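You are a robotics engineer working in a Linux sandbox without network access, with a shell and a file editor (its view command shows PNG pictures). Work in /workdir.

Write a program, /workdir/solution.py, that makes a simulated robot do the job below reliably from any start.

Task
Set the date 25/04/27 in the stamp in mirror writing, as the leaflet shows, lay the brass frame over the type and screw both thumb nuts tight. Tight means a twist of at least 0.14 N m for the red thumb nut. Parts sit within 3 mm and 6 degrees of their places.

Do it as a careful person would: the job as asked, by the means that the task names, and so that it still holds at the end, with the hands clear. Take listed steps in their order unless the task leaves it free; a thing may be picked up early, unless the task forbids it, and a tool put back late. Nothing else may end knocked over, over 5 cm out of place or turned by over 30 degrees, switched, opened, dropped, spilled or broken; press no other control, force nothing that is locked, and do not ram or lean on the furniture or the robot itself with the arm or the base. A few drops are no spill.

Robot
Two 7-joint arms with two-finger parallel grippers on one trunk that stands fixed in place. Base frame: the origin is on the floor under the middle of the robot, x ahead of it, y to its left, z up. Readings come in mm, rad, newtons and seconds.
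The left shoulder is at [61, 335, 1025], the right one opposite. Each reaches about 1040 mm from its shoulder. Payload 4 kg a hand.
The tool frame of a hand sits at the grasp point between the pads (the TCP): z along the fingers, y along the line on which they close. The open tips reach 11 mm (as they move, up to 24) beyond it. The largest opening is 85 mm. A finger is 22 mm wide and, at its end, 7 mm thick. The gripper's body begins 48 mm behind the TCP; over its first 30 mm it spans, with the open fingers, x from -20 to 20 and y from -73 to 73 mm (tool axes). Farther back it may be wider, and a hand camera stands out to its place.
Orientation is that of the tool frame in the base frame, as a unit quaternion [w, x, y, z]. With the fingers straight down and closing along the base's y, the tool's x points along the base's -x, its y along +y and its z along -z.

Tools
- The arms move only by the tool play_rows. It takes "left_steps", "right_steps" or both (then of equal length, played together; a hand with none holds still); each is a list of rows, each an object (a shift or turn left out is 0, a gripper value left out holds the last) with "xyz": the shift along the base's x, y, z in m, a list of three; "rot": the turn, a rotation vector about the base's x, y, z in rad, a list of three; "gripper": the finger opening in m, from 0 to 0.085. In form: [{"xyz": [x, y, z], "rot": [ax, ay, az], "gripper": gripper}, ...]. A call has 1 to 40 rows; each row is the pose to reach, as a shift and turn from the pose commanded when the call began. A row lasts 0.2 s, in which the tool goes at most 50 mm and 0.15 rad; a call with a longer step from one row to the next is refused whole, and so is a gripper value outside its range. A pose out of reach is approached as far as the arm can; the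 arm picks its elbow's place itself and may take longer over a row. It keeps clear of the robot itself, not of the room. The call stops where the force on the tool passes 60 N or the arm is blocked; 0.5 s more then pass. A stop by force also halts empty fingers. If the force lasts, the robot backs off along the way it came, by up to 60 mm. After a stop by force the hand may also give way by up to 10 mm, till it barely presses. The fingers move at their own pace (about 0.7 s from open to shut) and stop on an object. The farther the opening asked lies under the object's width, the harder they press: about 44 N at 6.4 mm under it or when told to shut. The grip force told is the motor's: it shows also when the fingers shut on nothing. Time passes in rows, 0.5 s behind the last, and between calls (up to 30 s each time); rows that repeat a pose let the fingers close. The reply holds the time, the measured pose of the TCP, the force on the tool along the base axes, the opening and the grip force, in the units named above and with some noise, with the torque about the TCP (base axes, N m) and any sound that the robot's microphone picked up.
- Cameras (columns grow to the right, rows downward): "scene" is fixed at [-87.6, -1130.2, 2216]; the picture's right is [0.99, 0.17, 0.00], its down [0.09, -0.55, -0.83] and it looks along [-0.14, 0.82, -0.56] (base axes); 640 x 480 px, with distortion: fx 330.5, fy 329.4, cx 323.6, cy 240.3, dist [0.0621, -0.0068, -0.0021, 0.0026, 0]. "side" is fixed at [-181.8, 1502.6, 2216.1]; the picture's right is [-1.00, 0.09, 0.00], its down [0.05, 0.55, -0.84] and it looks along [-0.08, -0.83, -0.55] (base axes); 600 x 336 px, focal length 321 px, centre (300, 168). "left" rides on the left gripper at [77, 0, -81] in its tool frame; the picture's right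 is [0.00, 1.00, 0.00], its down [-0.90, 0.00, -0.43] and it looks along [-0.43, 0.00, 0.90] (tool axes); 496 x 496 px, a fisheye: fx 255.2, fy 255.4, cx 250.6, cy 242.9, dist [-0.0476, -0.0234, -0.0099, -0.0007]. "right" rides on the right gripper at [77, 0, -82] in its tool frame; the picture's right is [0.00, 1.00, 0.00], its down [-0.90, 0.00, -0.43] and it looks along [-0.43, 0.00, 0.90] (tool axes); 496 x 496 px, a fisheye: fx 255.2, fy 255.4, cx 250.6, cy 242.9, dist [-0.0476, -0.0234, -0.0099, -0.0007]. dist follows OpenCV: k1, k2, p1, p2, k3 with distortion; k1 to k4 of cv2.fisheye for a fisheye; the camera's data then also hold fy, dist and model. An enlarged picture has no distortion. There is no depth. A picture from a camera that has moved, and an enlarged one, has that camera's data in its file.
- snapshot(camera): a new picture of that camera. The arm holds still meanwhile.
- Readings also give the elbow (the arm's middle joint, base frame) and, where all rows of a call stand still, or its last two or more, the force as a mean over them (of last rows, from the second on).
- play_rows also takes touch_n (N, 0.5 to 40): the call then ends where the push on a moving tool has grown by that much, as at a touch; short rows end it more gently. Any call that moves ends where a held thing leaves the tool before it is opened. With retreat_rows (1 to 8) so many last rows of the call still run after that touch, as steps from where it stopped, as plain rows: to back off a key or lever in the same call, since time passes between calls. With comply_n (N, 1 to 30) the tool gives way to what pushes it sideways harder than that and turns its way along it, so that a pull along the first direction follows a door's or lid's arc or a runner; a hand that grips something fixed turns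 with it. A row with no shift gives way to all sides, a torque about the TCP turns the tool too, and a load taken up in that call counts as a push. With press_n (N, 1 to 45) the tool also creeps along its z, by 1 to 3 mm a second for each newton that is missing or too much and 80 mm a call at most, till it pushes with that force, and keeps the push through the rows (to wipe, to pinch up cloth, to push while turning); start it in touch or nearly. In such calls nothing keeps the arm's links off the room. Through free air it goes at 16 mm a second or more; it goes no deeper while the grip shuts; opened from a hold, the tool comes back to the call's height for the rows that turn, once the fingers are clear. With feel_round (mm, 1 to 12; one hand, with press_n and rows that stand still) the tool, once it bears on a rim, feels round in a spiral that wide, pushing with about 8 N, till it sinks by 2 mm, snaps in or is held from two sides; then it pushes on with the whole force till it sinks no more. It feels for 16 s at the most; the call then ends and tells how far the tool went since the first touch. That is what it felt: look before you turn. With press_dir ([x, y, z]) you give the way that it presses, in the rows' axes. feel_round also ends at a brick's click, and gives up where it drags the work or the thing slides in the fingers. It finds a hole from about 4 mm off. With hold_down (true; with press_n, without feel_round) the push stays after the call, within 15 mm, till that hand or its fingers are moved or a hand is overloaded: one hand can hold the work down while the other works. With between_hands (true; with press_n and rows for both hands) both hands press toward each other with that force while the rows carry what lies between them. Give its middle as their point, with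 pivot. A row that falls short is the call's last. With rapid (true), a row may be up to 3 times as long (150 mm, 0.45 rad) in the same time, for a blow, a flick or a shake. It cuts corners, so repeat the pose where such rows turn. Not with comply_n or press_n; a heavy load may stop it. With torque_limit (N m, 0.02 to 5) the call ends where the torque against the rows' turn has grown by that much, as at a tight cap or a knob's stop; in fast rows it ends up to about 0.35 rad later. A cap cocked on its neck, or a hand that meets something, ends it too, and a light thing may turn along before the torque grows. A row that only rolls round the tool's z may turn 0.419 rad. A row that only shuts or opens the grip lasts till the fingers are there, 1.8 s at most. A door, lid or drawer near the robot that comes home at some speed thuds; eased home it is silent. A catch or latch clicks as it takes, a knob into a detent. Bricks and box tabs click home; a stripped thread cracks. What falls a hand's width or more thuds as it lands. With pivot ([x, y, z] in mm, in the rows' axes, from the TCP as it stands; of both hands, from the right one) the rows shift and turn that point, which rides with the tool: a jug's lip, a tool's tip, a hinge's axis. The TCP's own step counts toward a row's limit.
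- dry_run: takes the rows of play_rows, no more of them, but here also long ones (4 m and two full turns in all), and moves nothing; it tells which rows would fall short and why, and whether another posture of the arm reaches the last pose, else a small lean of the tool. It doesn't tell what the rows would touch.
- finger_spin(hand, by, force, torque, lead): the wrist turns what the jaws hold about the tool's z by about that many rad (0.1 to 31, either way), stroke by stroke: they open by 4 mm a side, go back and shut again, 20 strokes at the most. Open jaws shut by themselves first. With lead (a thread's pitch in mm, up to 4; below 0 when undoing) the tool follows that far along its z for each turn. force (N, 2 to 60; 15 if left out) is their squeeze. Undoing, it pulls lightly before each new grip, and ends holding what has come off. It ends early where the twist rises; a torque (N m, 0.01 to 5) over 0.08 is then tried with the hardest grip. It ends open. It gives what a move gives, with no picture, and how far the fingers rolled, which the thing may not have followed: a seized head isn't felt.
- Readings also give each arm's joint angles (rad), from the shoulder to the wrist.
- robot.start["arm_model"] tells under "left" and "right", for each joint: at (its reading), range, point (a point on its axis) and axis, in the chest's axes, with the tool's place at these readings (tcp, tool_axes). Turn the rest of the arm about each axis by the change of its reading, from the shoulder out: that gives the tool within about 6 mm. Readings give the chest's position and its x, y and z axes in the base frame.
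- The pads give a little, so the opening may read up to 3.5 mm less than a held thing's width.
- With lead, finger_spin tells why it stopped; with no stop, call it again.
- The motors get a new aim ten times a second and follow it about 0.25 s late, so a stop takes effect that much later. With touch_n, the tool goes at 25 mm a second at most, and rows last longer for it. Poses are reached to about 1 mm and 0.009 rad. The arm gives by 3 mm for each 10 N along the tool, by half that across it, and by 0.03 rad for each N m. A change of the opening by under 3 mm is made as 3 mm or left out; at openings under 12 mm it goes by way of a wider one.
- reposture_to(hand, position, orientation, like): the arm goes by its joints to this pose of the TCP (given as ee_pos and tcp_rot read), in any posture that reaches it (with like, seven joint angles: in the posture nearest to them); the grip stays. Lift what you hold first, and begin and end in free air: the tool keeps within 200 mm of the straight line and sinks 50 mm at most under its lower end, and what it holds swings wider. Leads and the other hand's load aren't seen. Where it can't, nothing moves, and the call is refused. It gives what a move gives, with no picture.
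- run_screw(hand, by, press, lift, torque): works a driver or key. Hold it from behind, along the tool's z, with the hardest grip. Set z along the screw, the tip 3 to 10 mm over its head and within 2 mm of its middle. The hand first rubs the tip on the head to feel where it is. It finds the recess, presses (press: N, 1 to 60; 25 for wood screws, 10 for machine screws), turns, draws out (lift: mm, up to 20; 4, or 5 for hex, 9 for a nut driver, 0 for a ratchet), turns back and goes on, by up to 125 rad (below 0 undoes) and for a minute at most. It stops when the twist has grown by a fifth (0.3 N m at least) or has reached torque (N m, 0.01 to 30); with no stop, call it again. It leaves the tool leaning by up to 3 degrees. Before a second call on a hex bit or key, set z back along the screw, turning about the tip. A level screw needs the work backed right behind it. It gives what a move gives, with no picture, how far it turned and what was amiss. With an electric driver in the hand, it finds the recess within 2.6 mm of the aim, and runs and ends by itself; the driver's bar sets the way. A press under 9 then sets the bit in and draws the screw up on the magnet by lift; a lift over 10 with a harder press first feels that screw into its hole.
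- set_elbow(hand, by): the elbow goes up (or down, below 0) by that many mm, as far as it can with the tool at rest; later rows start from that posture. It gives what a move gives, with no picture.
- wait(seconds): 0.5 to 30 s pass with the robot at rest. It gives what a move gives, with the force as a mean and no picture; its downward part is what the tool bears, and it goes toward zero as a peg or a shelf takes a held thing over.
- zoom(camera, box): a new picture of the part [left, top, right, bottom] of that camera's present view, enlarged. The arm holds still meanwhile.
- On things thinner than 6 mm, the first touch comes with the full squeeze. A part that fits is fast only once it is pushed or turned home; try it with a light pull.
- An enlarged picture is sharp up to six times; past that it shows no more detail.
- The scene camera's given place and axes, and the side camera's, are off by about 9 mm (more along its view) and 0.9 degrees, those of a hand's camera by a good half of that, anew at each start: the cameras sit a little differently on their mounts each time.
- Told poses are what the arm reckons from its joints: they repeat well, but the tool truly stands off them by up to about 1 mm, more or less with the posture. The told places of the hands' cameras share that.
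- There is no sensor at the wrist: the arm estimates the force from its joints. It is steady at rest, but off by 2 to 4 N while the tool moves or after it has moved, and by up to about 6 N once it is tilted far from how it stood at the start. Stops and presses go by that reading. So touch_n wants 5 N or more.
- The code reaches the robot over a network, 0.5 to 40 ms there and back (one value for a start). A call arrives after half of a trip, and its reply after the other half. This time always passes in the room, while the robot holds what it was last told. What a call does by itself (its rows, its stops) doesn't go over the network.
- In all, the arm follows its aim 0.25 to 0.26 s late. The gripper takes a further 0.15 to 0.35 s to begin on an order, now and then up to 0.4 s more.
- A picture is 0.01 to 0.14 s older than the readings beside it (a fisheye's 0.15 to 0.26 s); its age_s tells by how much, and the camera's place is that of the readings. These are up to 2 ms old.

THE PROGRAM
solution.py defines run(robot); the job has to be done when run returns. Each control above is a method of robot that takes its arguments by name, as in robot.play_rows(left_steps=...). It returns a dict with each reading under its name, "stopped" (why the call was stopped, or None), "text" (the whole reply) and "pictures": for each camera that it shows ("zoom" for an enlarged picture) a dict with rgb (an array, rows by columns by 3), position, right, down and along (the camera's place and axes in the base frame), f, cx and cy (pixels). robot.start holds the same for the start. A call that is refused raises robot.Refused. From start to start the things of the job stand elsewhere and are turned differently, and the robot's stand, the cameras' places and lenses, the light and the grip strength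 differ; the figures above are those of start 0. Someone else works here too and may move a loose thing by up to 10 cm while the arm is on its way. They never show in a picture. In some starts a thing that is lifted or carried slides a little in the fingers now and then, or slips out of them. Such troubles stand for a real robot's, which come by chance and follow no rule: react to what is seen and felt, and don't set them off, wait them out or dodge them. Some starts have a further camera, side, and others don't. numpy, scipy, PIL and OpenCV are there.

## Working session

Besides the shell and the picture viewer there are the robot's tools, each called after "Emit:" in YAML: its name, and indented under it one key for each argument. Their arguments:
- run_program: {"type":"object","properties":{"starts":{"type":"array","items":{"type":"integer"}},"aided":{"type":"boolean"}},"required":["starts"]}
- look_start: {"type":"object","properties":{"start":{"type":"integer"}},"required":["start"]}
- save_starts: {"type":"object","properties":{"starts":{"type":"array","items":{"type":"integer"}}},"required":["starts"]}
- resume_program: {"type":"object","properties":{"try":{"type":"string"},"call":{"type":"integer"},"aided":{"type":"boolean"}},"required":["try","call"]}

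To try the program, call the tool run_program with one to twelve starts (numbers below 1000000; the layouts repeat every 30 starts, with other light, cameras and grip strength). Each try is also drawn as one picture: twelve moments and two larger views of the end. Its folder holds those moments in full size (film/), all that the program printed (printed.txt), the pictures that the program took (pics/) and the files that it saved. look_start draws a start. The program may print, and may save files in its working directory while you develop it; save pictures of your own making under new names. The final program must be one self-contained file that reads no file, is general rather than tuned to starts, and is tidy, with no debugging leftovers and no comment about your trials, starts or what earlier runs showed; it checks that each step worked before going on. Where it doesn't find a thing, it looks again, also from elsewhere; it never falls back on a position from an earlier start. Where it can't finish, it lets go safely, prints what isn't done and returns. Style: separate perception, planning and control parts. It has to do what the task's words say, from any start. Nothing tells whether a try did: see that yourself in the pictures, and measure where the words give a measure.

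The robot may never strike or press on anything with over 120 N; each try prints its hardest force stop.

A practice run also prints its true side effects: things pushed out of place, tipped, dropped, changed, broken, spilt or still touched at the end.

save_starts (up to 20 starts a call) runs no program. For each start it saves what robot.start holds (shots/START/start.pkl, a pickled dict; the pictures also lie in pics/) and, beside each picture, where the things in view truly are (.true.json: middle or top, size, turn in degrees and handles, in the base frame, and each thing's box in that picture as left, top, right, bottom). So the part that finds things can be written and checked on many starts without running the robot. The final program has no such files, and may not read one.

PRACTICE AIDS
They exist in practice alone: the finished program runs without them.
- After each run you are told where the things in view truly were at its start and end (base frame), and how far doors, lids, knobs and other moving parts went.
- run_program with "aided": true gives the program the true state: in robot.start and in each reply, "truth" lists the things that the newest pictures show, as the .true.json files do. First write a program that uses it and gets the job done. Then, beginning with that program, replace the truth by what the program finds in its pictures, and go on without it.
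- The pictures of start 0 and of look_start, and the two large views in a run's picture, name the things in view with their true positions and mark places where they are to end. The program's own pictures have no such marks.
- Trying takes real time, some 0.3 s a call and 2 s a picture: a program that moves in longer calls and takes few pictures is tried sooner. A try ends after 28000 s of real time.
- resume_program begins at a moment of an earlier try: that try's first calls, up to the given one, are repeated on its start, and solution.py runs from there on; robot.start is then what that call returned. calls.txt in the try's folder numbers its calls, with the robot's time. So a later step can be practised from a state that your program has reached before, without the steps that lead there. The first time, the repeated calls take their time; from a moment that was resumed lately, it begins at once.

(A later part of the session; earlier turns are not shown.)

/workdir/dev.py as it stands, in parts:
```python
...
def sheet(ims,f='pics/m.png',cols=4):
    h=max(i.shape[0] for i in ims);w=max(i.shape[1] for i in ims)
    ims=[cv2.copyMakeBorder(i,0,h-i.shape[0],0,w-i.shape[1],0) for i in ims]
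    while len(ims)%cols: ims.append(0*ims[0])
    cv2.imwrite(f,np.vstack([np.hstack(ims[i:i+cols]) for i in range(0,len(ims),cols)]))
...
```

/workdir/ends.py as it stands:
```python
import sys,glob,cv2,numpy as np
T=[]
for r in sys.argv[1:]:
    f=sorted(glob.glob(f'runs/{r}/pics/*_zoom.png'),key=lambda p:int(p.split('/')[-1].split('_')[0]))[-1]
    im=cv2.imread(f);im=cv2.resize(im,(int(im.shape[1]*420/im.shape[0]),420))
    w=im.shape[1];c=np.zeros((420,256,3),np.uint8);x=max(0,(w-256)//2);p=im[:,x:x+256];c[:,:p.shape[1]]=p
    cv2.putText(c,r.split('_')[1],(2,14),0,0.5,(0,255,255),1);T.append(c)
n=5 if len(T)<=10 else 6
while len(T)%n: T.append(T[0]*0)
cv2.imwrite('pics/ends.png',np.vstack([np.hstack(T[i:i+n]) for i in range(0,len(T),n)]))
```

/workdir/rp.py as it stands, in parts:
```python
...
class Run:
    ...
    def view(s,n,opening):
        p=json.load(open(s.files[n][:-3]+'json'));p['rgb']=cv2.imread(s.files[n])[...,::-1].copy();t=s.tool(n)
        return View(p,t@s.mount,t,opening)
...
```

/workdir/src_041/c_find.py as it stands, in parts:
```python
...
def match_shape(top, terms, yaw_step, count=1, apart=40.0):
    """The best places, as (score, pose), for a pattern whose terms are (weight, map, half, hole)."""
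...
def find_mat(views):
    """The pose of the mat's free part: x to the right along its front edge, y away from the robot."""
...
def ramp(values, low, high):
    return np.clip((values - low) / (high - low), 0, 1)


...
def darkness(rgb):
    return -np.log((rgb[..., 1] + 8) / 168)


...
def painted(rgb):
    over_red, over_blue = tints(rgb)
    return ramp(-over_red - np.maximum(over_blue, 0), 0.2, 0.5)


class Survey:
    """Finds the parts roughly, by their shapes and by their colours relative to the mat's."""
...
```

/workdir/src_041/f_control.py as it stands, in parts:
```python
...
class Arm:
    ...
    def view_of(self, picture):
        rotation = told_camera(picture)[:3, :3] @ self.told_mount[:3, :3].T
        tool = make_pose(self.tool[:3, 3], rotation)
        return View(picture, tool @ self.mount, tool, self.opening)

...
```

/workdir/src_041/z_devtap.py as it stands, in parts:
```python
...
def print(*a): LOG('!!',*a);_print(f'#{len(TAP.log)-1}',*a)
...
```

Emit:
run_program:
  starts: [124,125,126,127,128,129,130,131,132,133,134,135]

```text
start 124: the program ran to its end; ended at 1031 s after 541 calls; force stops 0; side effects: none; picture: runs/041_start124/film.png
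truly, at the start (base frame, mm): date stamp holder middle [634.0, 408.0, 745.0], turned -37.0 degrees; zero type middle [347.0, 731.0, 744.0], turned -45.0 degrees; two type middle [400.0, 677.0, 744.0], turned -45.0 degrees; two type middle [427.0, 650.0, 744.0], turned -45.0 degrees; four type middle [480.0, 596.0, 744.0], turned -45.0 degrees; five type middle [307.0, 692.0, 744.0], turned -45.0 degrees; seven type middle [334.0, 665.0, 744.0], turned -45.0 degrees; slash type middle [387.0, 611.0, 744.0], turned -45.0 degrees; slash type middle [414.0, 584.0, 744.0], turned -45.0 degrees; brass clamp frame middle [391.0, 422.0, 732.0], turned -55.0 degrees; red thumb nut middle [515.0, 306.0, 726.0], turned 70.0 degrees; red thumb nut middle [536.0, 508.0, 726.0], turned -148.0 degrees; three type middle [454.0, 623.0, 744.0], turned -45.0 degrees; frame rest middle [391.0, 422.0, 725.0], turned -55.0 degrees; eight type middle [361.0, 638.0, 744.0], turned -45.0 degrees; type rack middle [394.0, 644.0, 726.0], turned -45.0 degrees
truly, at the end (base frame, mm): date stamp holder middle [645.0, 407.0, 745.0], turned -39.0 degrees; zero type middle [652.0, 401.0, 760.0], turned -39.0 degrees; two type middle [610.0, 435.0, 760.0], turned -39.0 degrees; two type middle [694.0, 367.0, 760.0], turned -39.0 degrees; four type middle [638.0, 413.0, 760.0], turned -39.0 degrees; five type middle [680.0, 379.0, 760.0], turned -39.0 degrees; seven type middle [596.0, 447.0, 760.0], turned -39.0 degrees; slash type middle [624.0, 424.0, 760.0], turned -39.0 degrees; slash type middle [666.0, 390.0, 760.0], turned -39.0 degrees; brass clamp frame middle [644.0, 407.0, 758.0], turned -39.0 degrees; red thumb nut middle [714.0, 351.0, 767.0], turned 17.0 degrees; red thumb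 nut middle [576.0, 463.0, 767.0], turned 113.0 degrees; frame rest middle [392.0, 422.0, 725.0], turned -55.0 degrees; three type middle [454.0, 623.0, 744.0], turned -45.0 degrees; eight type middle [360.0, 638.0, 744.0], turned -45.0 degrees; type rack middle [394.0, 644.0, 726.0], turned -45.0 degrees
Looking again: the nut is not where it should be.
Done: the date is set, and the nuts hold 0.26 and 0.25 N m.

start 125: the program ran to its end; ended at 1006 s after 523 calls; force stops 0; side effects: none; picture: runs/041_start125/film.png
truly, at the start (base frame, mm): date stamp holder middle [761.0, 277.0, 745.0], turned 76.0 degrees; zero type middle [630.0, 375.0, 744.0], turned -94.0 degrees; two type middle [625.0, 299.0, 744.0], turned -94.0 degrees; two type middle [622.0, 261.0, 744.0], turned -94.0 degrees; four type middle [616.0, 185.0, 744.0], turned -94.0 degrees; five type middle [574.0, 379.0, 744.0], turned -94.0 degrees; seven type middle [572.0, 341.0, 744.0], turned -94.0 degrees; slash type middle [566.0, 265.0, 744.0], turned -94.0 degrees; slash type middle [563.0, 227.0, 744.0], turned -94.0 degrees; brass clamp frame middle [554.0, 25.0, 732.0], turned -90.0 degrees; red thumb nut middle [693.0, -45.0, 726.0], turned 66.0 degrees; red thumb nut middle [684.0, 118.0, 726.0], turned -39.0 degrees; one type middle [627.0, 337.0, 744.0], turned -94.0 degrees; eight type middle [569.0, 303.0, 744.0], turned -94.0 degrees; frame rest middle [554.0, 25.0, 725.0], turned -90.0 degrees; type rack middle [595.0, 282.0, 726.0], turned -94.0 degrees
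truly, at the end (base frame, mm): date stamp holder middle [743.0, 280.0, 745.0], turned 68.0 degrees; zero type middle [740.0, 272.0, 760.0], turned -112.0 degrees; two type middle [760.0, 322.0, 760.0], turned -112.0 degrees; two type middle [719.0, 222.0, 760.0], turned -112.0 degrees; four type middle [747.0, 289.0, 760.0], turned -113.0 degrees; five type middle [727.0, 239.0, 760.0], turned -112.0 degrees; seven type middle [767.0, 339.0, 760.0], turned -112.0 degrees; slash type middle [733.0, 255.0, 760.0], turned -112.0 degrees; slash type middle [753.0, 305.0, 760.0], turned -112.0 degrees; brass clamp frame middle [743.0, 281.0, 758.0], turned -112.0 degrees; red thumb nut middle [777.0, 363.0, 767.0], turned -55.0 degrees; red thumb nut middle [710.0, 198.0, 767.0], turned -155.0 degrees; three type middle [619.0, 223.0, 744.0], turned -94.0 degrees; frame rest middle [554.0, 25.0, 725.0], turned -90.0 degrees; type rack middle [595.0, 282.0, 726.0], turned -94.0 degrees; eight type middle [569.0, 303.0, 744.0], turned -94.0 degrees
truly, parts that move: drinking water tap turns from 0 (shut) to 25 (open) degrees: 0 at the start, 0 to 0 on the way, 0 at the end
Done: the date is set, and the nuts hold 0.24 and 0.32 N m.

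start 126: the program ran to its end; ended at 985 s after 508 calls; force stops 0; side effects: none; picture: runs/041_start126/film.png
truly, at the start (base frame, mm): date stamp holder middle [739.0, -390.0, 745.0], turned 41.0 degrees; zero type middle [714.0, -243.0, 744.0], turned -135.0 degrees; two type middle [660.0, -297.0, 744.0], turned -135.0 degrees; two type middle [634.0, -324.0, 744.0], turned -135.0 degrees; four type middle [580.0, -378.0, 744.0], turned -135.0 degrees; five type middle [674.0, -203.0, 744.0], turned -135.0 degrees; seven type middle [648.0, -230.0, 744.0], turned -135.0 degrees; slash type middle [594.0, -284.0, 744.0], turned -135.0 degrees; slash type middle [567.0, -311.0, 744.0], turned -135.0 degrees; brass clamp frame middle [510.0, -516.0, 732.0], turned -167.0 degrees; red thumb nut middle [392.0, -424.0, 726.0], turned 113.0 degrees; red thumb nut middle [467.0, -393.0, 726.0], turned 87.0 degrees; frame rest middle [510.0, -516.0, 725.0], turned -167.0 degrees; drinking water tap middle [484.0, 103.0, 807.0], turned to 0.0 degrees (shut 0.0, open 25.0); three type middle [607.0, -351.0, 744.0], turned -135.0 degrees; mailer leaflet middle [510.0, -857.0, 853.0], turned 45.0 degrees
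truly, at the end (base frame, mm): date stamp holder middle [709.0, -391.0, 745.0], turned 39.0 degrees; zero type middle [702.0, -396.0, 760.0], turned -141.0 degrees; two type middle [744.0, -362.0, 760.0], turned -141.0 degrees; two type middle [660.0, -430.0, 760.0], turned -141.0 degrees; four type middle [716.0, -385.0, 760.0], turned -141.0 degrees; five type middle [674.0, -419.0, 760.0], turned -141.0 degrees; seven type middle [758.0, -350.0, 760.0], turned -141.0 degrees; slash type middle [688.0, -408.0, 760.0], turned -141.0 degrees; slash type middle [730.0, -373.0, 760.0], turned -141.0 degrees; brass clamp frame middle [709.0, -390.0, 758.0], turned -141.0 degrees; red thumb nut middle [778.0, -334.0, 767.0], turned 133.0 degrees; red thumb nut middle [640.0, -447.0, 767.0], turned 178.0 degrees; frame rest middle [510.0, -516.0, 725.0], turned -167.0 degrees; three type middle [607.0, -351.0, 744.0], turned -135.0 degrees; type rack middle [627.0, -290.0, 726.0], turned -135.0 degrees; eight type middle [621.0, -257.0, 744.0], turned -135.0 degrees
truly, parts that move: drinking water tap turns from 0 (shut) to 25 (open) degrees: 0 at the start, 0 to 0 on the way, 0 at the end
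Looking again: the nut is not where it should be.
Done: the date is set, and the nuts hold 0.26 and 0.22 N m.

start 127: the program ran to its end; ended at 1008 s after 526 calls; force stops 0; side effects: none; picture: runs/041_start127/film.png
truly, at the start (base frame, mm): date stamp holder middle [737.0, 178.0, 745.0], turned 85.0 degrees; zero type middle [662.0, 372.0, 744.0], turned -92.0 degrees; two type middle [660.0, 296.0, 744.0], turned -92.0 degrees; two type middle [658.0, 258.0, 744.0], turned -92.0 degrees; four type middle [656.0, 183.0, 744.0], turned -92.0 degrees; five type middle [606.0, 374.0, 744.0], turned -92.0 degrees; seven type middle [605.0, 336.0, 744.0], turned -92.0 degrees; slash type middle [602.0, 260.0, 744.0], turned -92.0 degrees; slash type middle [601.0, 222.0, 744.0], turned -92.0 degrees; brass clamp frame middle [656.0, -60.0, 732.0], turned -89.0 degrees; red thumb nut middle [572.0, 15.0, 726.0], turned -88.0 degrees; red thumb nut middle [600.0, 65.0, 726.0], turned 149.0 degrees; drinking water tap middle [220.0, 465.0, 807.0], turned to 0.0 degrees (shut 0.0, open 25.0); eight type middle [604.0, 298.0, 744.0], turned -92.0 degrees; frame rest middle [656.0, -60.0, 725.0], turned -89.0 degrees; one type middle [661.0, 334.0, 744.0], turned -92.0 degrees
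truly, at the end (base frame, mm): date stamp holder middle [747.0, 178.0, 745.0], turned 83.0 degrees; zero type middle [745.0, 170.0, 760.0], turned -97.0 degrees; two type middle [752.0, 223.0, 760.0], turned -97.0 degrees; two type middle [739.0, 116.0, 760.0], turned -97.0 degrees; four type middle [748.0, 188.0, 760.0], turned -97.0 degrees; five type middle [741.0, 133.0, 760.0], turned -97.0 degrees; seven type middle [754.0, 241.0, 760.0], turned -97.0 degrees; slash type middle [750.0, 205.0, 760.0], turned -97.0 degrees; slash type middle [743.0, 152.0, 760.0], turned -97.0 degrees; brass clamp frame middle [746.0, 179.0, 758.0], turned -97.0 degrees; red thumb nut middle [758.0, 267.0, 767.0], turned -19.0 degrees; red thumb nut middle [736.0, 90.0, 767.0], turned 70.0 degrees; three type middle [657.0, 220.0, 744.0], turned -92.0 degrees; frame rest middle [656.0, -60.0, 725.0], turned -89.0 degrees; eight type middle [604.0, 298.0, 744.0], turned -92.0 degrees; type rack middle [631.0, 278.0, 726.0], turned -92.0 degrees
truly, parts that move: drinking water tap turns from 0 (shut) to 25 (open) degrees: 0 at the start, 0 to 0 on the way, 0 at the end
Looking again: the nut is not where it should be.
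Done: the date is set, and the nuts hold 0.22 and 0.26 N m.

start 128: the program ran to its end; ended at 980 s after 507 calls; force stops 0; side effects: none; picture: runs/041_start128/film.png
truly, at the start (base frame, mm): date stamp holder middle [778.0, 143.0, 745.0], turned -84.0 degrees; zero type middle [689.0, 386.0, 744.0], turned -86.0 degrees; two type middle [694.0, 310.0, 744.0], turned -86.0 degrees; two type middle [696.0, 272.0, 744.0], turned -86.0 degrees; four type middle [701.0, 196.0, 744.0], turned -86.0 degrees; five type middle [633.0, 382.0, 744.0], turned -86.0 degrees; seven type middle [635.0, 345.0, 744.0], turned -86.0 degrees; slash type middle [640.0, 269.0, 744.0], turned -86.0 degrees; slash type middle [643.0, 231.0, 744.0], turned -86.0 degrees; brass clamp frame middle [610.0, 3.0, 732.0], turned -91.0 degrees; red thumb nut middle [782.0, 316.0, 726.0], turned 41.0 degrees; red thumb nut middle [712.0, 121.0, 726.0], turned 11.0 degrees; eight type middle [638.0, 307.0, 744.0], turned -86.0 degrees; one type middle [691.0, 348.0, 744.0], turned -86.0 degrees; type rack middle [667.0, 289.0, 726.0], turned -86.0 degrees; three type middle [699.0, 234.0, 744.0], turned -86.0 degrees
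truly, at the end (base frame, mm): date stamp holder middle [768.0, 320.0, 745.0], turned -92.0 degrees; zero type middle [768.0, 311.0, 760.0], turned -92.0 degrees; two type middle [770.0, 364.0, 760.0], turned -92.0 degrees; two type middle [765.0, 257.0, 760.0], turned -93.0 degrees; four type middle [768.0, 329.0, 760.0], turned -92.0 degrees; five type middle [766.0, 275.0, 760.0], turned -93.0 degrees; seven type middle [771.0, 383.0, 760.0], turned -92.0 degrees; slash type middle [767.0, 292.0, 760.0], turned -92.0 degrees; slash type middle [769.0, 346.0, 760.0], turned -92.0 degrees; brass clamp frame middle [767.0, 320.0, 758.0], turned -92.0 degrees; red thumb nut middle [772.0, 409.0, 767.0], turned 90.0 degrees; red thumb nut middle [765.0, 231.0, 767.0], turned -74.0 degrees; three type middle [698.0, 234.0, 744.0], turned -86.0 degrees; frame rest middle [610.0, 3.0, 725.0], turned -91.0 degrees; eight type middle [638.0, 307.0, 744.0], turned -86.0 degrees; type rack middle [667.0, 289.0, 726.0], turned -86.0 degrees
Done: the date is set, and the nuts hold 0.23 and 0.23 N m.

start 129: the program ran to its end; ended at 938 s after 499 calls; force stops 0; side effects: none; picture: runs/041_start129/film.png
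truly, at the start (base frame, mm): date stamp holder middle [643.0, -431.0, 745.0], turned 26.0 degrees; zero type middle [685.0, -249.0, 744.0], turned -138.0 degrees; two type middle [629.0, -300.0, 744.0], turned -138.0 degrees; two type middle [601.0, -326.0, 744.0], turned -138.0 degrees; four type middle [545.0, -377.0, 744.0], turned -138.0 degrees; five type middle [647.0, -208.0, 744.0], turned -138.0 degrees; seven type middle [619.0, -233.0, 744.0], turned -138.0 degrees; slash type middle [563.0, -285.0, 744.0], turned -138.0 degrees; slash type middle [535.0, -310.0, 744.0], turned -138.0 degrees; brass clamp frame middle [398.0, -438.0, 732.0], turned -120.0 degrees; red thumb nut middle [517.0, -520.0, 726.0], turned -84.0 degrees; red thumb nut middle [495.0, -478.0, 726.0], turned -34.0 degrees; drinking water tap middle [449.0, 138.0, 807.0], turned to 0.0 degrees (shut 0.0, open 25.0); frame rest middle [398.0, -438.0, 725.0], turned -120.0 degrees; three type middle [573.0, -352.0, 744.0], turned -138.0 degrees; date stamp leaflet middle [784.0, -529.0, 853.0], turned -135.0 degrees
truly, at the end (base frame, mm): date stamp holder middle [648.0, -416.0, 745.0], turned 17.0 degrees; zero type middle [640.0, -418.0, 760.0], turned -163.0 degrees; two type middle [691.0, -402.0, 760.0], turned -163.0 degrees; two type middle [588.0, -434.0, 760.0], turned -163.0 degrees; four type middle [657.0, -413.0, 760.0], turned -163.0 degrees; five type middle [605.0, -429.0, 760.0], turned -163.0 degrees; seven type middle [708.0, -397.0, 760.0], turned -163.0 degrees; slash type middle [623.0, -423.0, 760.0], turned -163.0 degrees; slash type middle [674.0, -408.0, 760.0], turned -163.0 degrees; brass clamp frame middle [648.0, -415.0, 758.0], turned -163.0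 degrees; red thumb nut middle [563.0, -442.0, 767.0], turned -78.0 degrees; red thumb nut middle [733.0, -390.0, 767.0], turned -81.0 degrees; three type middle [573.0, -352.0, 744.0], turned -138.0 degrees; frame rest middle [398.0, -438.0, 725.0], turned -120.0 degrees; eight type middle [591.0, -259.0, 744.0], turned -138.0 degrees; type rack middle [596.0, -293.0, 726.0], turned -138.0 degrees
truly, parts that move: drinking water tap turns from 0 (shut) to 25 (open) degrees: 0 at the start, 0 to 0 on the way, 0 at the end
Looking again: the nut is not where it should be.
Done: the date is set, and the nuts hold 0.24 and 0.27 N m.

start 130: the program ran to its end; ended at 889 s after 444 calls; force stops 0; side effects: none; picture: runs/041_start130/film.png
truly, at the start (base frame, mm): date stamp holder middle [607.0, -482.0, 745.0], turned -125.0 degrees; zero type middle [718.0, -234.0, 744.0], turned -138.0 degrees; two type middle [661.0, -285.0, 744.0], turned -138.0 degrees; two type middle [633.0, -311.0, 744.0], turned -138.0 degrees; four type middle [577.0, -362.0, 744.0], turned -138.0 degrees; five type middle [680.0, -193.0, 744.0], turned -138.0 degrees; seven type middle [652.0, -218.0, 744.0], turned -138.0 degrees; slash type middle [595.0, -269.0, 744.0], turned -138.0 degrees; slash type middle [567.0, -295.0, 744.0], turned -138.0 degrees; brass clamp frame middle [438.0, -471.0, 732.0], turned -122.0 degrees; red thumb nut middle [713.0, -381.0, 726.0], turned 138.0 degrees; red thumb nut middle [293.0, -602.0, 726.0], turned 24.0 degrees; drinking water tap middle [484.0, 103.0, 807.0], turned to 0.0 degrees (shut 0.0, open 25.0); frame rest middle [438.0, -471.0, 725.0], turned -122.0 degrees; mailer leaflet middle [510.0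, -857.0, 853.0], turned 45.0 degrees; three type middle [605.0, -336.0, 744.0], turned -138.0 degrees
truly, at the end (base frame, mm): date stamp holder middle [610.0, -484.0, 745.0], turned -127.0 degrees; zero type middle [604.0, -491.0, 760.0], turned -127.0 degrees; two type middle [637.0, -448.0, 760.0], turned -127.0 degrees; two type middle [572.0, -534.0, 760.0], turned -127.0 degrees; four type middle [615.0, -477.0, 760.0], turned -127.0 degrees; five type middle [582.0, -520.0, 760.0], turned -127.0 degrees; seven type middle [647.0, -434.0, 760.0], turned -127.0 degrees; slash type middle [593.0, -506.0, 760.0], turned -127.0 degrees; slash type middle [626.0, -463.0, 760.0], turned -127.0 degrees; brass clamp frame middle [609.0, -484.0, 758.0], turned -127.0 degrees; red thumb nut middle [556.0, -555.0, 767.0], turned -36.0 degrees; red thumb nut middle [664.0, -413.0, 767.0], turned 92.0 degrees; frame rest middle [438.0, -471.0, 725.0], turned -122.0 degrees; three type middle [605.0, -336.0, 744.0], turned -138.0 degrees; type rack middle [628.0, -277.0, 726.0], turned -138.0 degrees; eight type middle [624.0, -244.0, 744.0], turned -138.0 degrees
truly, parts that move: drinking water tap turns from 0 (shut) to 25 (open) degrees: 0 at the start, 0 to 0 on the way, 0 at the end
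Done: the date is set, and the nuts hold 0.28 and 0.26 N m.

start 131: the program ran to its end; ended at 989 s after 502 calls; force stops 0; side effects: none; picture: runs/041_start131/film.png
truly, at the start (base frame, mm): date stamp holder middle [416.0, 593.0, 745.0], turned -46.0 degrees; zero type middle [211.0, 655.0, 744.0], turned -44.0 degrees; two type middle [265.0, 601.0, 744.0], turned -44.0 degrees; two type middle [293.0, 575.0, 744.0], turned -44.0 degrees; four type middle [347.0, 521.0, 744.0], turned -44.0 degrees; five type middle [172.0, 615.0, 744.0], turned -44.0 degrees; seven type middle [199.0, 588.0, 744.0], turned -44.0 degrees; slash type middle [253.0, 535.0, 744.0], turned -44.0 degrees; slash type middle [280.0, 508.0, 744.0], turned -44.0 degrees; brass clamp frame middle [479.0, 391.0, 732.0], turned -42.0 degrees; red thumb nut middle [525.0, 590.0, 726.0], turned 131.0 degrees; red thumb nut middle [556.0, 448.0, 726.0], turned 80.0 degrees; three type middle [320.0, 548.0, 744.0], turned -44.0 degrees; date stamp leaflet middle [529.0, 784.0, 853.0], turned -45.0 degrees; frame rest middle [479.0, 391.0, 725.0], turned -42.0 degrees; type rack middle [259.0, 568.0, 726.0], turned -44.0 degrees
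truly, at the end (base frame, mm): date stamp holder middle [423.0, 590.0, 745.0], turned -47.0 degrees; zero type middle [428.0, 583.0, 760.0], turned -47.0 degrees; two type middle [392.0, 622.0, 760.0], turned -47.0 degrees; two type middle [466.0, 543.0, 760.0], turned -47.0 degrees; four type middle [416.0, 596.0, 760.0], turned -47.0 degrees; five type middle [453.0, 556.0, 760.0], turned -47.0 degrees; seven type middle [379.0, 635.0, 760.0], turned -47.0 degrees; slash type middle [404.0, 609.0, 760.0], turned -47.0 degrees; slash type middle [441.0, 570.0, 760.0], turned -47.0 degrees; brass clamp frame middle [423.0, 588.0, 758.0], turned -47.0 degrees; red thumb nut middle [483.0, 525.0, 767.0], turned 178.0 degrees; red thumb nut middle [362.0, 655.0, 767.0], turned 173.0 degrees; three type middle [320.0, 548.0, 744.0], turned -44.0 degrees; frame rest middle [479.0, 391.0, 725.0], turned -42.0 degrees; type rack middle [259.0, 568.0, 726.0], turned -44.0 degrees; eight type middle [226.0, 561.0, 744.0], turned -44.0 degrees
Done: the date is set, and the nuts hold 0.22 and 0.23 N m.

start 132: the program ran to its end; ended at 994 s after 502 calls; force stops 0; side effects: none; picture: runs/041_start132/film.png
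truly, at the start (base frame, mm): date stamp holder middle [502.0, -606.0, 745.0], turned 27.0 degrees; zero type middle [739.0, -268.0, 744.0], turned -132.0 degrees; two type middle [687.0, -324.0, 744.0], turned -132.0 degrees; two type middle [662.0, -352.0, 744.0], turned -132.0 degrees; four type middle [611.0, -408.0, 744.0], turned -132.0 degrees; five type middle [697.0, -230.0, 744.0], turned -132.0 degrees; seven type middle [672.0, -258.0, 744.0], turned -132.0 degrees; slash type middle [620.0, -314.0, 744.0], turned -132.0 degrees; slash type middle [595.0, -343.0, 744.0], turned -132.0 degrees; brass clamp frame middle [416.0, -446.0, 732.0], turned -135.0 degrees; red thumb nut middle [422.0, -721.0, 726.0], turned 15.0 degrees; red thumb nut middle [692.0, -435.0, 726.0], turned 90.0 degrees; drinking water tap middle [484.0, 103.0, 807.0], turned to 0.0 degrees (shut 0.0, open 25.0); mailer leaflet middle [510.0, -857.0, 853.0], turned 45.0 degrees; frame rest middle [416.0, -446.0, 725.0], turned -135.0 degrees; three type middle [636.0, -380.0, 744.0], turned -132.0 degrees
truly, at the end (base frame, mm): date stamp holder middle [506.0, -607.0, 745.0], turned 26.0 degrees; zero type middle [497.0, -610.0, 760.0], turned -154.0 degrees; two type middle [546.0, -586.0, 760.0], turned -154.0 degrees; two type middle [449.0, -634.0, 760.0], turned -154.0 degrees; four type middle [514.0, -602.0, 760.0], turned -154.0 degrees; five type middle [465.0, -626.0, 760.0], turned -154.0 degrees; seven type middle [562.0, -579.0, 760.0], turned -154.0 degrees; slash type middle [530.0, -594.0, 760.0], turned -154.0 degrees; slash type middle [481.0, -618.0, 760.0], turned -154.0 degrees; brass clamp frame middle [506.0, -605.0, 758.0], turned -154.0 degrees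; red thumb nut middle [426.0, -645.0, 767.0], turned -48.0 degrees; red thumb nut middle [586.0, -568.0, 767.0], turned 109.0 degrees; frame rest middle [416.0, -446.0, 725.0], turned -135.0 degrees; three type middle [636.0, -380.0, 744.0], turned -132.0 degrees; eight type middle [646.0, -286.0, 744.0], turned -132.0 degrees; type rack middle [654.0, -319.0, 726.0], turned -132.0 degrees
truly, parts that move: drinking water tap turns from 0 (shut) to 25 (open) degrees: 0 at the start, 0 to 0 on the way, 0 at the end
Done: the date is set, and the nuts hold 0.23 and 0.21 N m.

start 133: the program ran to its end; ended at 1013 s after 518 calls; force stops 0; side effects: none; picture: runs/041_start133/film.png
truly, at the start (base frame, mm): date stamp holder middle [410.0, -598.0, 745.0], turned -168.0 degrees; zero type middle [690.0, -219.0, 744.0], turned -124.0 degrees; two type middle [648.0, -283.0, 744.0], turned -124.0 degrees; two type middle [627.0, -314.0, 744.0], turned -124.0 degrees; four type middle [585.0, -378.0, 744.0], turned -124.0 degrees; five type middle [643.0, -188.0, 744.0], turned -124.0 degrees; seven type middle [622.0, -220.0, 744.0], turned -124.0 degrees; slash type middle [580.0, -283.0, 744.0], turned -124.0 degrees; slash type middle [559.0, -315.0, 744.0], turned -124.0 degrees; brass clamp frame middle [408.0, -425.0, 732.0], turned -137.0 degrees; red thumb nut middle [302.0, -458.0, 726.0], turned -24.0 degrees; red thumb nut middle [566.0, -476.0, 726.0], turned -32.0 degrees; drinking water tap middle [449.0, 138.0, 807.0], turned to 0.0 degrees (shut 0.0, open 25.0); mailer leaflet middle [475.0, -821.0, 853.0], turned 45.0 degrees; frame rest middle [408.0, -425.0, 725.0], turned -137.0 degrees; date stamp leaflet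 middle [783.0, -520.0, 853.0], turned -134.0 degrees
truly, at the end (base frame, mm): date stamp holder middle [414.0, -602.0, 745.0], turned -167.0 degrees; zero type middle [406.0, -604.0, 760.0], turned -167.0 degrees; two type middle [458.0, -592.0, 760.0], turned -167.0 degrees; two type middle [353.0, -616.0, 760.0], turned -167.0 degrees; four type middle [423.0, -600.0, 760.0], turned -167.0 degrees; five type middle [370.0, -612.0, 760.0], turned -167.0 degrees; seven type middle [476.0, -588.0, 760.0], turned -167.0 degrees; slash type middle [388.0, -608.0, 760.0], turned -167.0 degrees; slash type middle [440.0, -596.0, 760.0], turned -167.0 degrees; brass clamp frame middle [414.0, -602.0, 758.0], turned -167.0 degrees; red thumb nut middle [328.0, -622.0, 767.0], turned -19.0 degrees; red thumb nut middle [501.0, -581.0, 767.0], turned 166.0 degrees; frame rest middle [408.0, -425.0, 725.0], turned -137.0 degrees; three type middle [606.0, -346.0, 744.0], turned -124.0 degrees; eight type middle [601.0, -252.0, 744.0], turned -124.0 degrees; type rack middle [614.0, -283.0, 726.0], turned -124.0 degrees
truly, parts that move: drinking water tap turns from 0 (shut) to 25 (open) degrees: 0 at the start, 0 to 0 on the way, 0 at the end
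Done: the date is set, and the nuts hold 0.26 and 0.24 N m.

start 134: the program ran to its end; ended at 1079 s after 550 calls; force stops 0; side effects: none; picture: runs/041_start134/film.png
truly, at the start (base frame, mm): date stamp holder middle [864.0, 298.0, 745.0], turned -93.0 degrees; zero type middle [722.0, 489.0, 744.0], turned -92.0 degrees; two type middle [719.0, 413.0, 744.0], turned -92.0 degrees; two type middle [718.0, 375.0, 744.0], turned -92.0 degrees; four type middle [716.0, 299.0, 744.0], turned -92.0 degrees; five type middle [666.0, 490.0, 744.0], turned -92.0 degrees; seven type middle [665.0, 452.0, 744.0], turned -92.0 degrees; slash type middle [662.0, 376.0, 744.0], turned -92.0 degrees; slash type middle [661.0, 338.0, 744.0], turned -92.0 degrees; brass clamp frame middle [678.0, 59.0, 732.0], turned -98.0 degrees; red thumb nut middle [784.0, 336.0, 726.0], turned -168.0 degrees; drinking water tap middle [320.0, 565.0, 807.0], turned to 0.0 degrees (shut 0.0, open 25.0); eight type middle [663.0, 414.0, 744.0], turned -92.0 degrees; type rack middle [691.0, 395.0, 726.0], turned -92.0 degrees; one type middle [720.0, 451.0, 744.0], turned -92.0 degrees; three type middle [717.0, 337.0, 744.0], turned -92.0 degrees
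truly, at the end (base frame, mm): date stamp holder middle [771.0, 206.0, 745.0], turned -94.0 degrees; zero type middle [771.0, 197.0, 760.0], turned -94.0 degrees; two type middle [774.0, 251.0, 760.0], turned -93.0 degrees; two type middle [767.0, 143.0, 760.0], turned -93.0 degrees; four type middle [772.0, 215.0, 760.0], turned -94.0 degrees; five type middle [768.0, 161.0, 760.0], turned -94.0 degrees; seven type middle [775.0, 269.0, 760.0], turned -94.0 degrees; slash type middle [773.0, 233.0, 760.0], turned -94.0 degrees; slash type middle [770.0, 179.0, 760.0], turned -94.0 degrees; brass clamp frame middle [772.0, 205.0, 758.0], turned -94.0 degrees; red thumb nut middle [776.0, 294.0, 767.0], turned -107.0 degrees; red thumb nut middle [765.0, 117.0, 767.0], turned 25.0 degrees; three type middle [717.0, 337.0, 744.0], turned -92.0 degrees; frame rest middle [678.0, 59.0, 725.0], turned -98.0 degrees; type rack middle [691.0, 395.0, 726.0], turned -92.0 degrees; one type middle [720.0, 451.0, 744.0], turned -92.0 degrees
truly, parts that move: drinking water tap turns from 0 (shut) to 25 (open) degrees: 0 at the start, 0 to 0 on the way, 0 at the end
Done: the date is set, and the nuts hold 0.21 and 0.27 N m.

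start 135: the program ran to its end; ended at 974 s after 486 calls; force stops 0; side effects: none; picture: runs/041_start135/film.png
truly, at the start (base frame, mm): date stamp holder middle [715.0, -58.0, 745.0], turned -129.0 degrees; zero type middle [722.0, 367.0, 744.0], turned -98.0 degrees; two type middle [712.0, 292.0, 744.0], turned -98.0 degrees; two type middle [707.0, 254.0, 744.0], turned -98.0 degrees; four type middle [696.0, 179.0, 744.0], turned -98.0 degrees; five type middle [667.0, 375.0, 744.0], turned -98.0 degrees; seven type middle [661.0, 337.0, 744.0], turned -98.0 degrees; slash type middle [651.0, 262.0, 744.0], turned -98.0 degrees; slash type middle [646.0, 224.0, 744.0], turned -98.0 degrees; brass clamp frame middle [567.0, -26.0, 732.0], turned -80.0 degrees; red thumb nut middle [579.0, 155.0, 726.0], turned -19.0 degrees; red thumb nut middle [781.0, 168.0, 726.0], turned 160.0 degrees; frame rest middle [567.0, -26.0, 725.0], turned -80.0 degrees; eight type middle [656.0, 299.0, 744.0], turned -98.0 degrees; drinking water tap middle [220.0, 465.0, 807.0], turned to 0.0 degrees (shut 0.0, open 25.0); type rack middle [682.0, 277.0, 726.0], turned -98.0 degrees
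truly, at the end (base frame, mm): date stamp holder middle [689.0, 9.0, 745.0], turned -119.0 degrees; zero type middle [684.0, 1.0, 760.0], turned -119.0 degrees; two type middle [658.0, -46.0, 760.0], turned -119.0 degrees; two type middle [710.0, 48.0, 760.0], turned -119.0 degrees; four type middle [693.0, 17.0, 760.0], turned -119.0 degrees; five type middle [666.0, -31.0, 760.0], turned -119.0 degrees; seven type middle [719.0, 64.0, 760.0], turned -119.0 degrees; slash type middle [701.0, 32.0, 760.0], turned -119.0 degrees; slash type middle [675.0, -15.0, 760.0], turned -119.0 degrees; brass clamp frame middle [688.0, 10.0, 758.0], turned -119.0 degrees; red thumb nut middle [645.0, -69.0, 767.0], turned -124.0 degrees; red thumb nut middle [732.0, 86.0, 767.0], turned -123.0 degrees; three type middle [702.0, 217.0, 744.0], turned -98.0 degrees; frame rest middle [567.0, -26.0, 725.0], turned -80.0 degrees; eight type middle [656.0, 299.0, 744.0], turned -98.0 degrees; type rack middle [681.0, 277.0, 726.0], turned -98.0 degrees
truly, parts that move: drinking water tap turns from 0 (shut) to 25 (open) degrees: 0 at the start, 0 to 0 on the way, 0 at the end
Done: the date is set, and the nuts hold 0.22 and 0.32 N m.
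```

```bash
cd /workdir && python3 ends.py $(cd runs; ls -d 041_*); ls shots | tr '\n' ' '; ls runs/041_start124/pics | head -20; head -12 runs/041_start124/calls.txt
```

```text
0 1 10 100 101 102 103 104 105 106 107 108 109 11 110 111 112 113 114 115 116 117 118 119 12 120 121 122 123 13 14 15 16 17 18 19 2 20 21 22 23 24 25 26 27 28 29 3 4 5 6 7 8 9 000_left.json
000_left.png
000_right.json
000_right.png
000_scene.json
000_scene.png
000_side.json
000_side.png
003_zoom.json
003_zoom.png
004_zoom.json
004_zoom.png
007_left.json
007_left.png
009_left.json
009_left.png
012_left.json
012_left.png
014_zoom.json
014_zoom.png
1 2.8 s play_rows
2 4.9 s play_rows
3 5.0 s zoom
4 5.0 s zoom
5 6.2 s play_rows
6 6.3 s snapshot
7 8.2 s play_rows
8 8.2 s snapshot
9 10.2 s play_rows
10 10.2 s snapshot
11 13.0 s play_rows
12 13.0 s zoom
```

View /workdir/pics/ends.png

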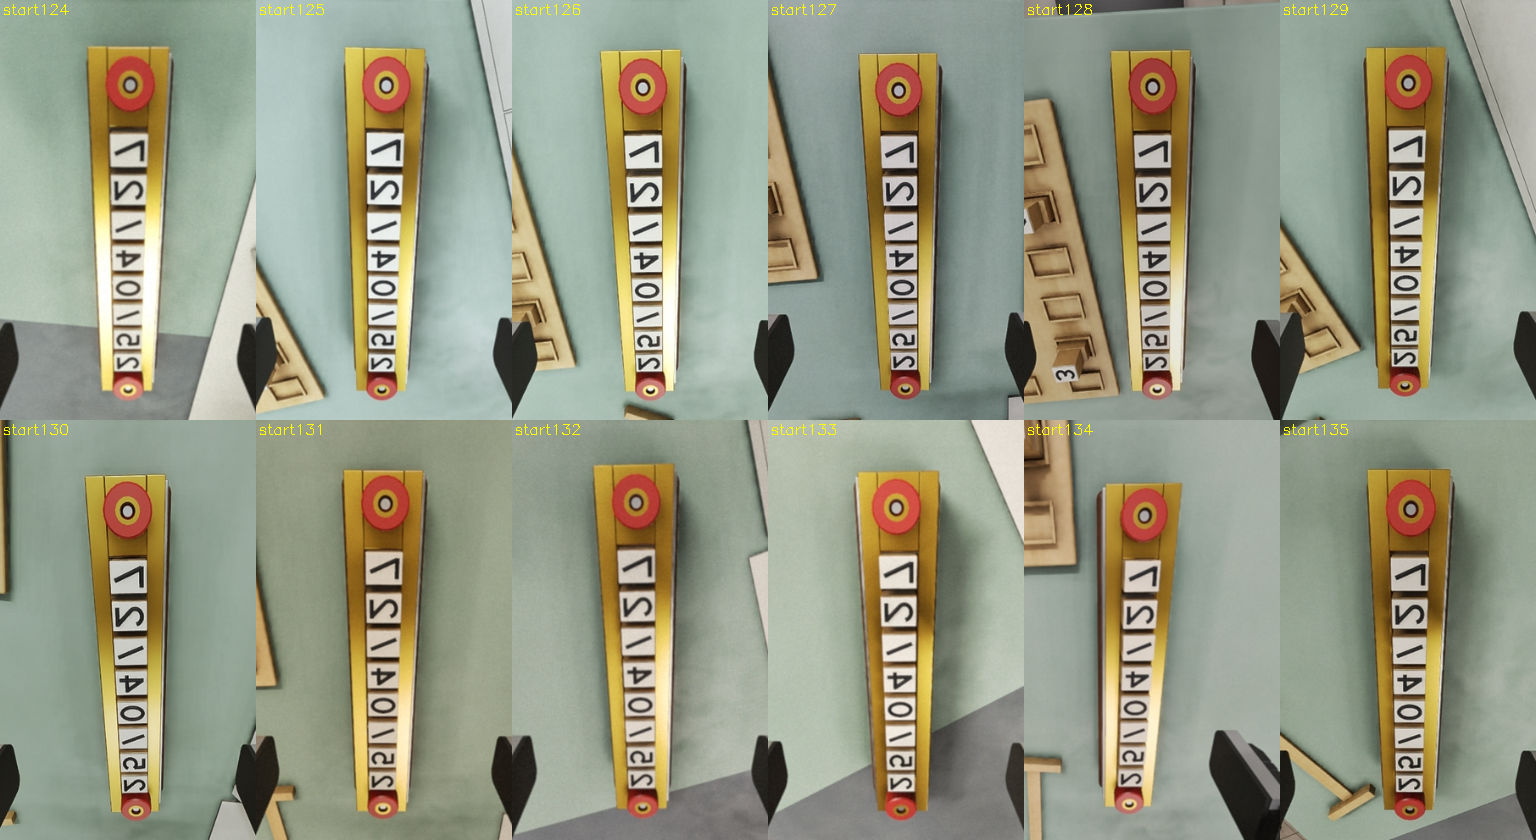

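Emit:
save_starts:
  starts: [124,125,126,127,128,129,130,131,132,133,134,135]

```text
shots/124: start.pkl, pics/000_scene.true.json, pics/000_right.true.json, pics/000_left.true.json, pics/000_side.true.json
shots/125: start.pkl, pics/000_scene.true.json, pics/000_right.true.json, pics/000_left.true.json, pics/000_side.true.json
shots/126: start.pkl, pics/000_scene.true.json, pics/000_right.true.json, pics/000_left.true.json, pics/000_side.true.json
shots/127: start.pkl, pics/000_scene.true.json, pics/000_right.true.json, pics/000_left.true.json, pics/000_side.true.json
shots/128: start.pkl, pics/000_scene.true.json, pics/000_right.true.json, pics/000_left.true.json, pics/000_side.true.json
shots/129: start.pkl, pics/000_scene.true.json, pics/000_right.true.json, pics/000_left.true.json, pics/000_side.true.json
shots/130: start.pkl, pics/000_scene.true.json, pics/000_right.true.json, pics/000_left.true.json, pics/000_side.true.json
shots/131: start.pkl, pics/000_scene.true.json, pics/000_right.true.json, pics/000_left.true.json, pics/000_side.true.json
shots/132: start.pkl, pics/000_scene.true.json, pics/000_right.true.json, pics/000_left.true.json, pics/000_side.true.json
shots/133: start.pkl, pics/000_scene.true.json, pics/000_right.true.json, pics/000_left.true.json, pics/000_side.true.json
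shots/134: start.pkl, pics/000_scene.true.json, pics/000_right.true.json, pics/000_left.true.json, pics/000_side.true.json
shots/135: start.pkl, pics/000_scene.true.json, pics/000_right.true.json, pics/000_left.true.json, pics/000_side.true.json
```

```bash
cd /workdir && cat > t3.py <<'E'
from rp import *
ims=[]
for st in (124,126,127,129):
    r=Run(f'041_start{st}')
    arms=[Arm(r,s) for s in('left','right')];mat=find_mat([a.view_of(a.lens) for a in arms])
    ns=[n for n,f in r.files.items() if 'zoom' not in f][:3]
    sv=Survey([r.view(n,85.1) for n in ns],mat)
    top=sv.top(6,1.5)
    paint = painted(top.rgb) * ramp(darkness(top.rgb), 1.7, 1.3)
    found = match_shape(top, [(1, paint, (9, 9), (3, 3)), (-1, paint, (20, 20), (14, 14))], np.pi, 4, 15.0)
    print(st,[(round(s,2),p[:2,3].round()) for s,p in found])
    ims.append(np.clip(top.rgb,0,255).astype(np.uint8)[...,::-1].copy())
    ims+=[cv2.resize(r.view(n,85).rgb[...,::-1],(400,400)) for n in ns]
sheet(ims)
E
python3 t3.py
```

```text
124 [(0.65, array([536., 508.])), (0.59, array([513., 305.])), (0.2, array([526., 497.])), (0.16, array([525., 314.]))]
126 [(0.69, array([ 391., -423.])), (0.62, array([ 467., -393.])), (0.21, array([ 401., -435.])), (0.17, array([ 382., -435.]))]
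127 [(0.75, array([572.,  17.])), (0.68, array([600.,  66.])), (0.22, array([598.,  81.])), (0.17, array([573.,   2.]))]
129 [(0.74, array([ 516., -520.])), (0.71, array([ 495., -477.])), (0.21, array([ 485., -466.])), (0.19, array([ 506., -509.]))]
```

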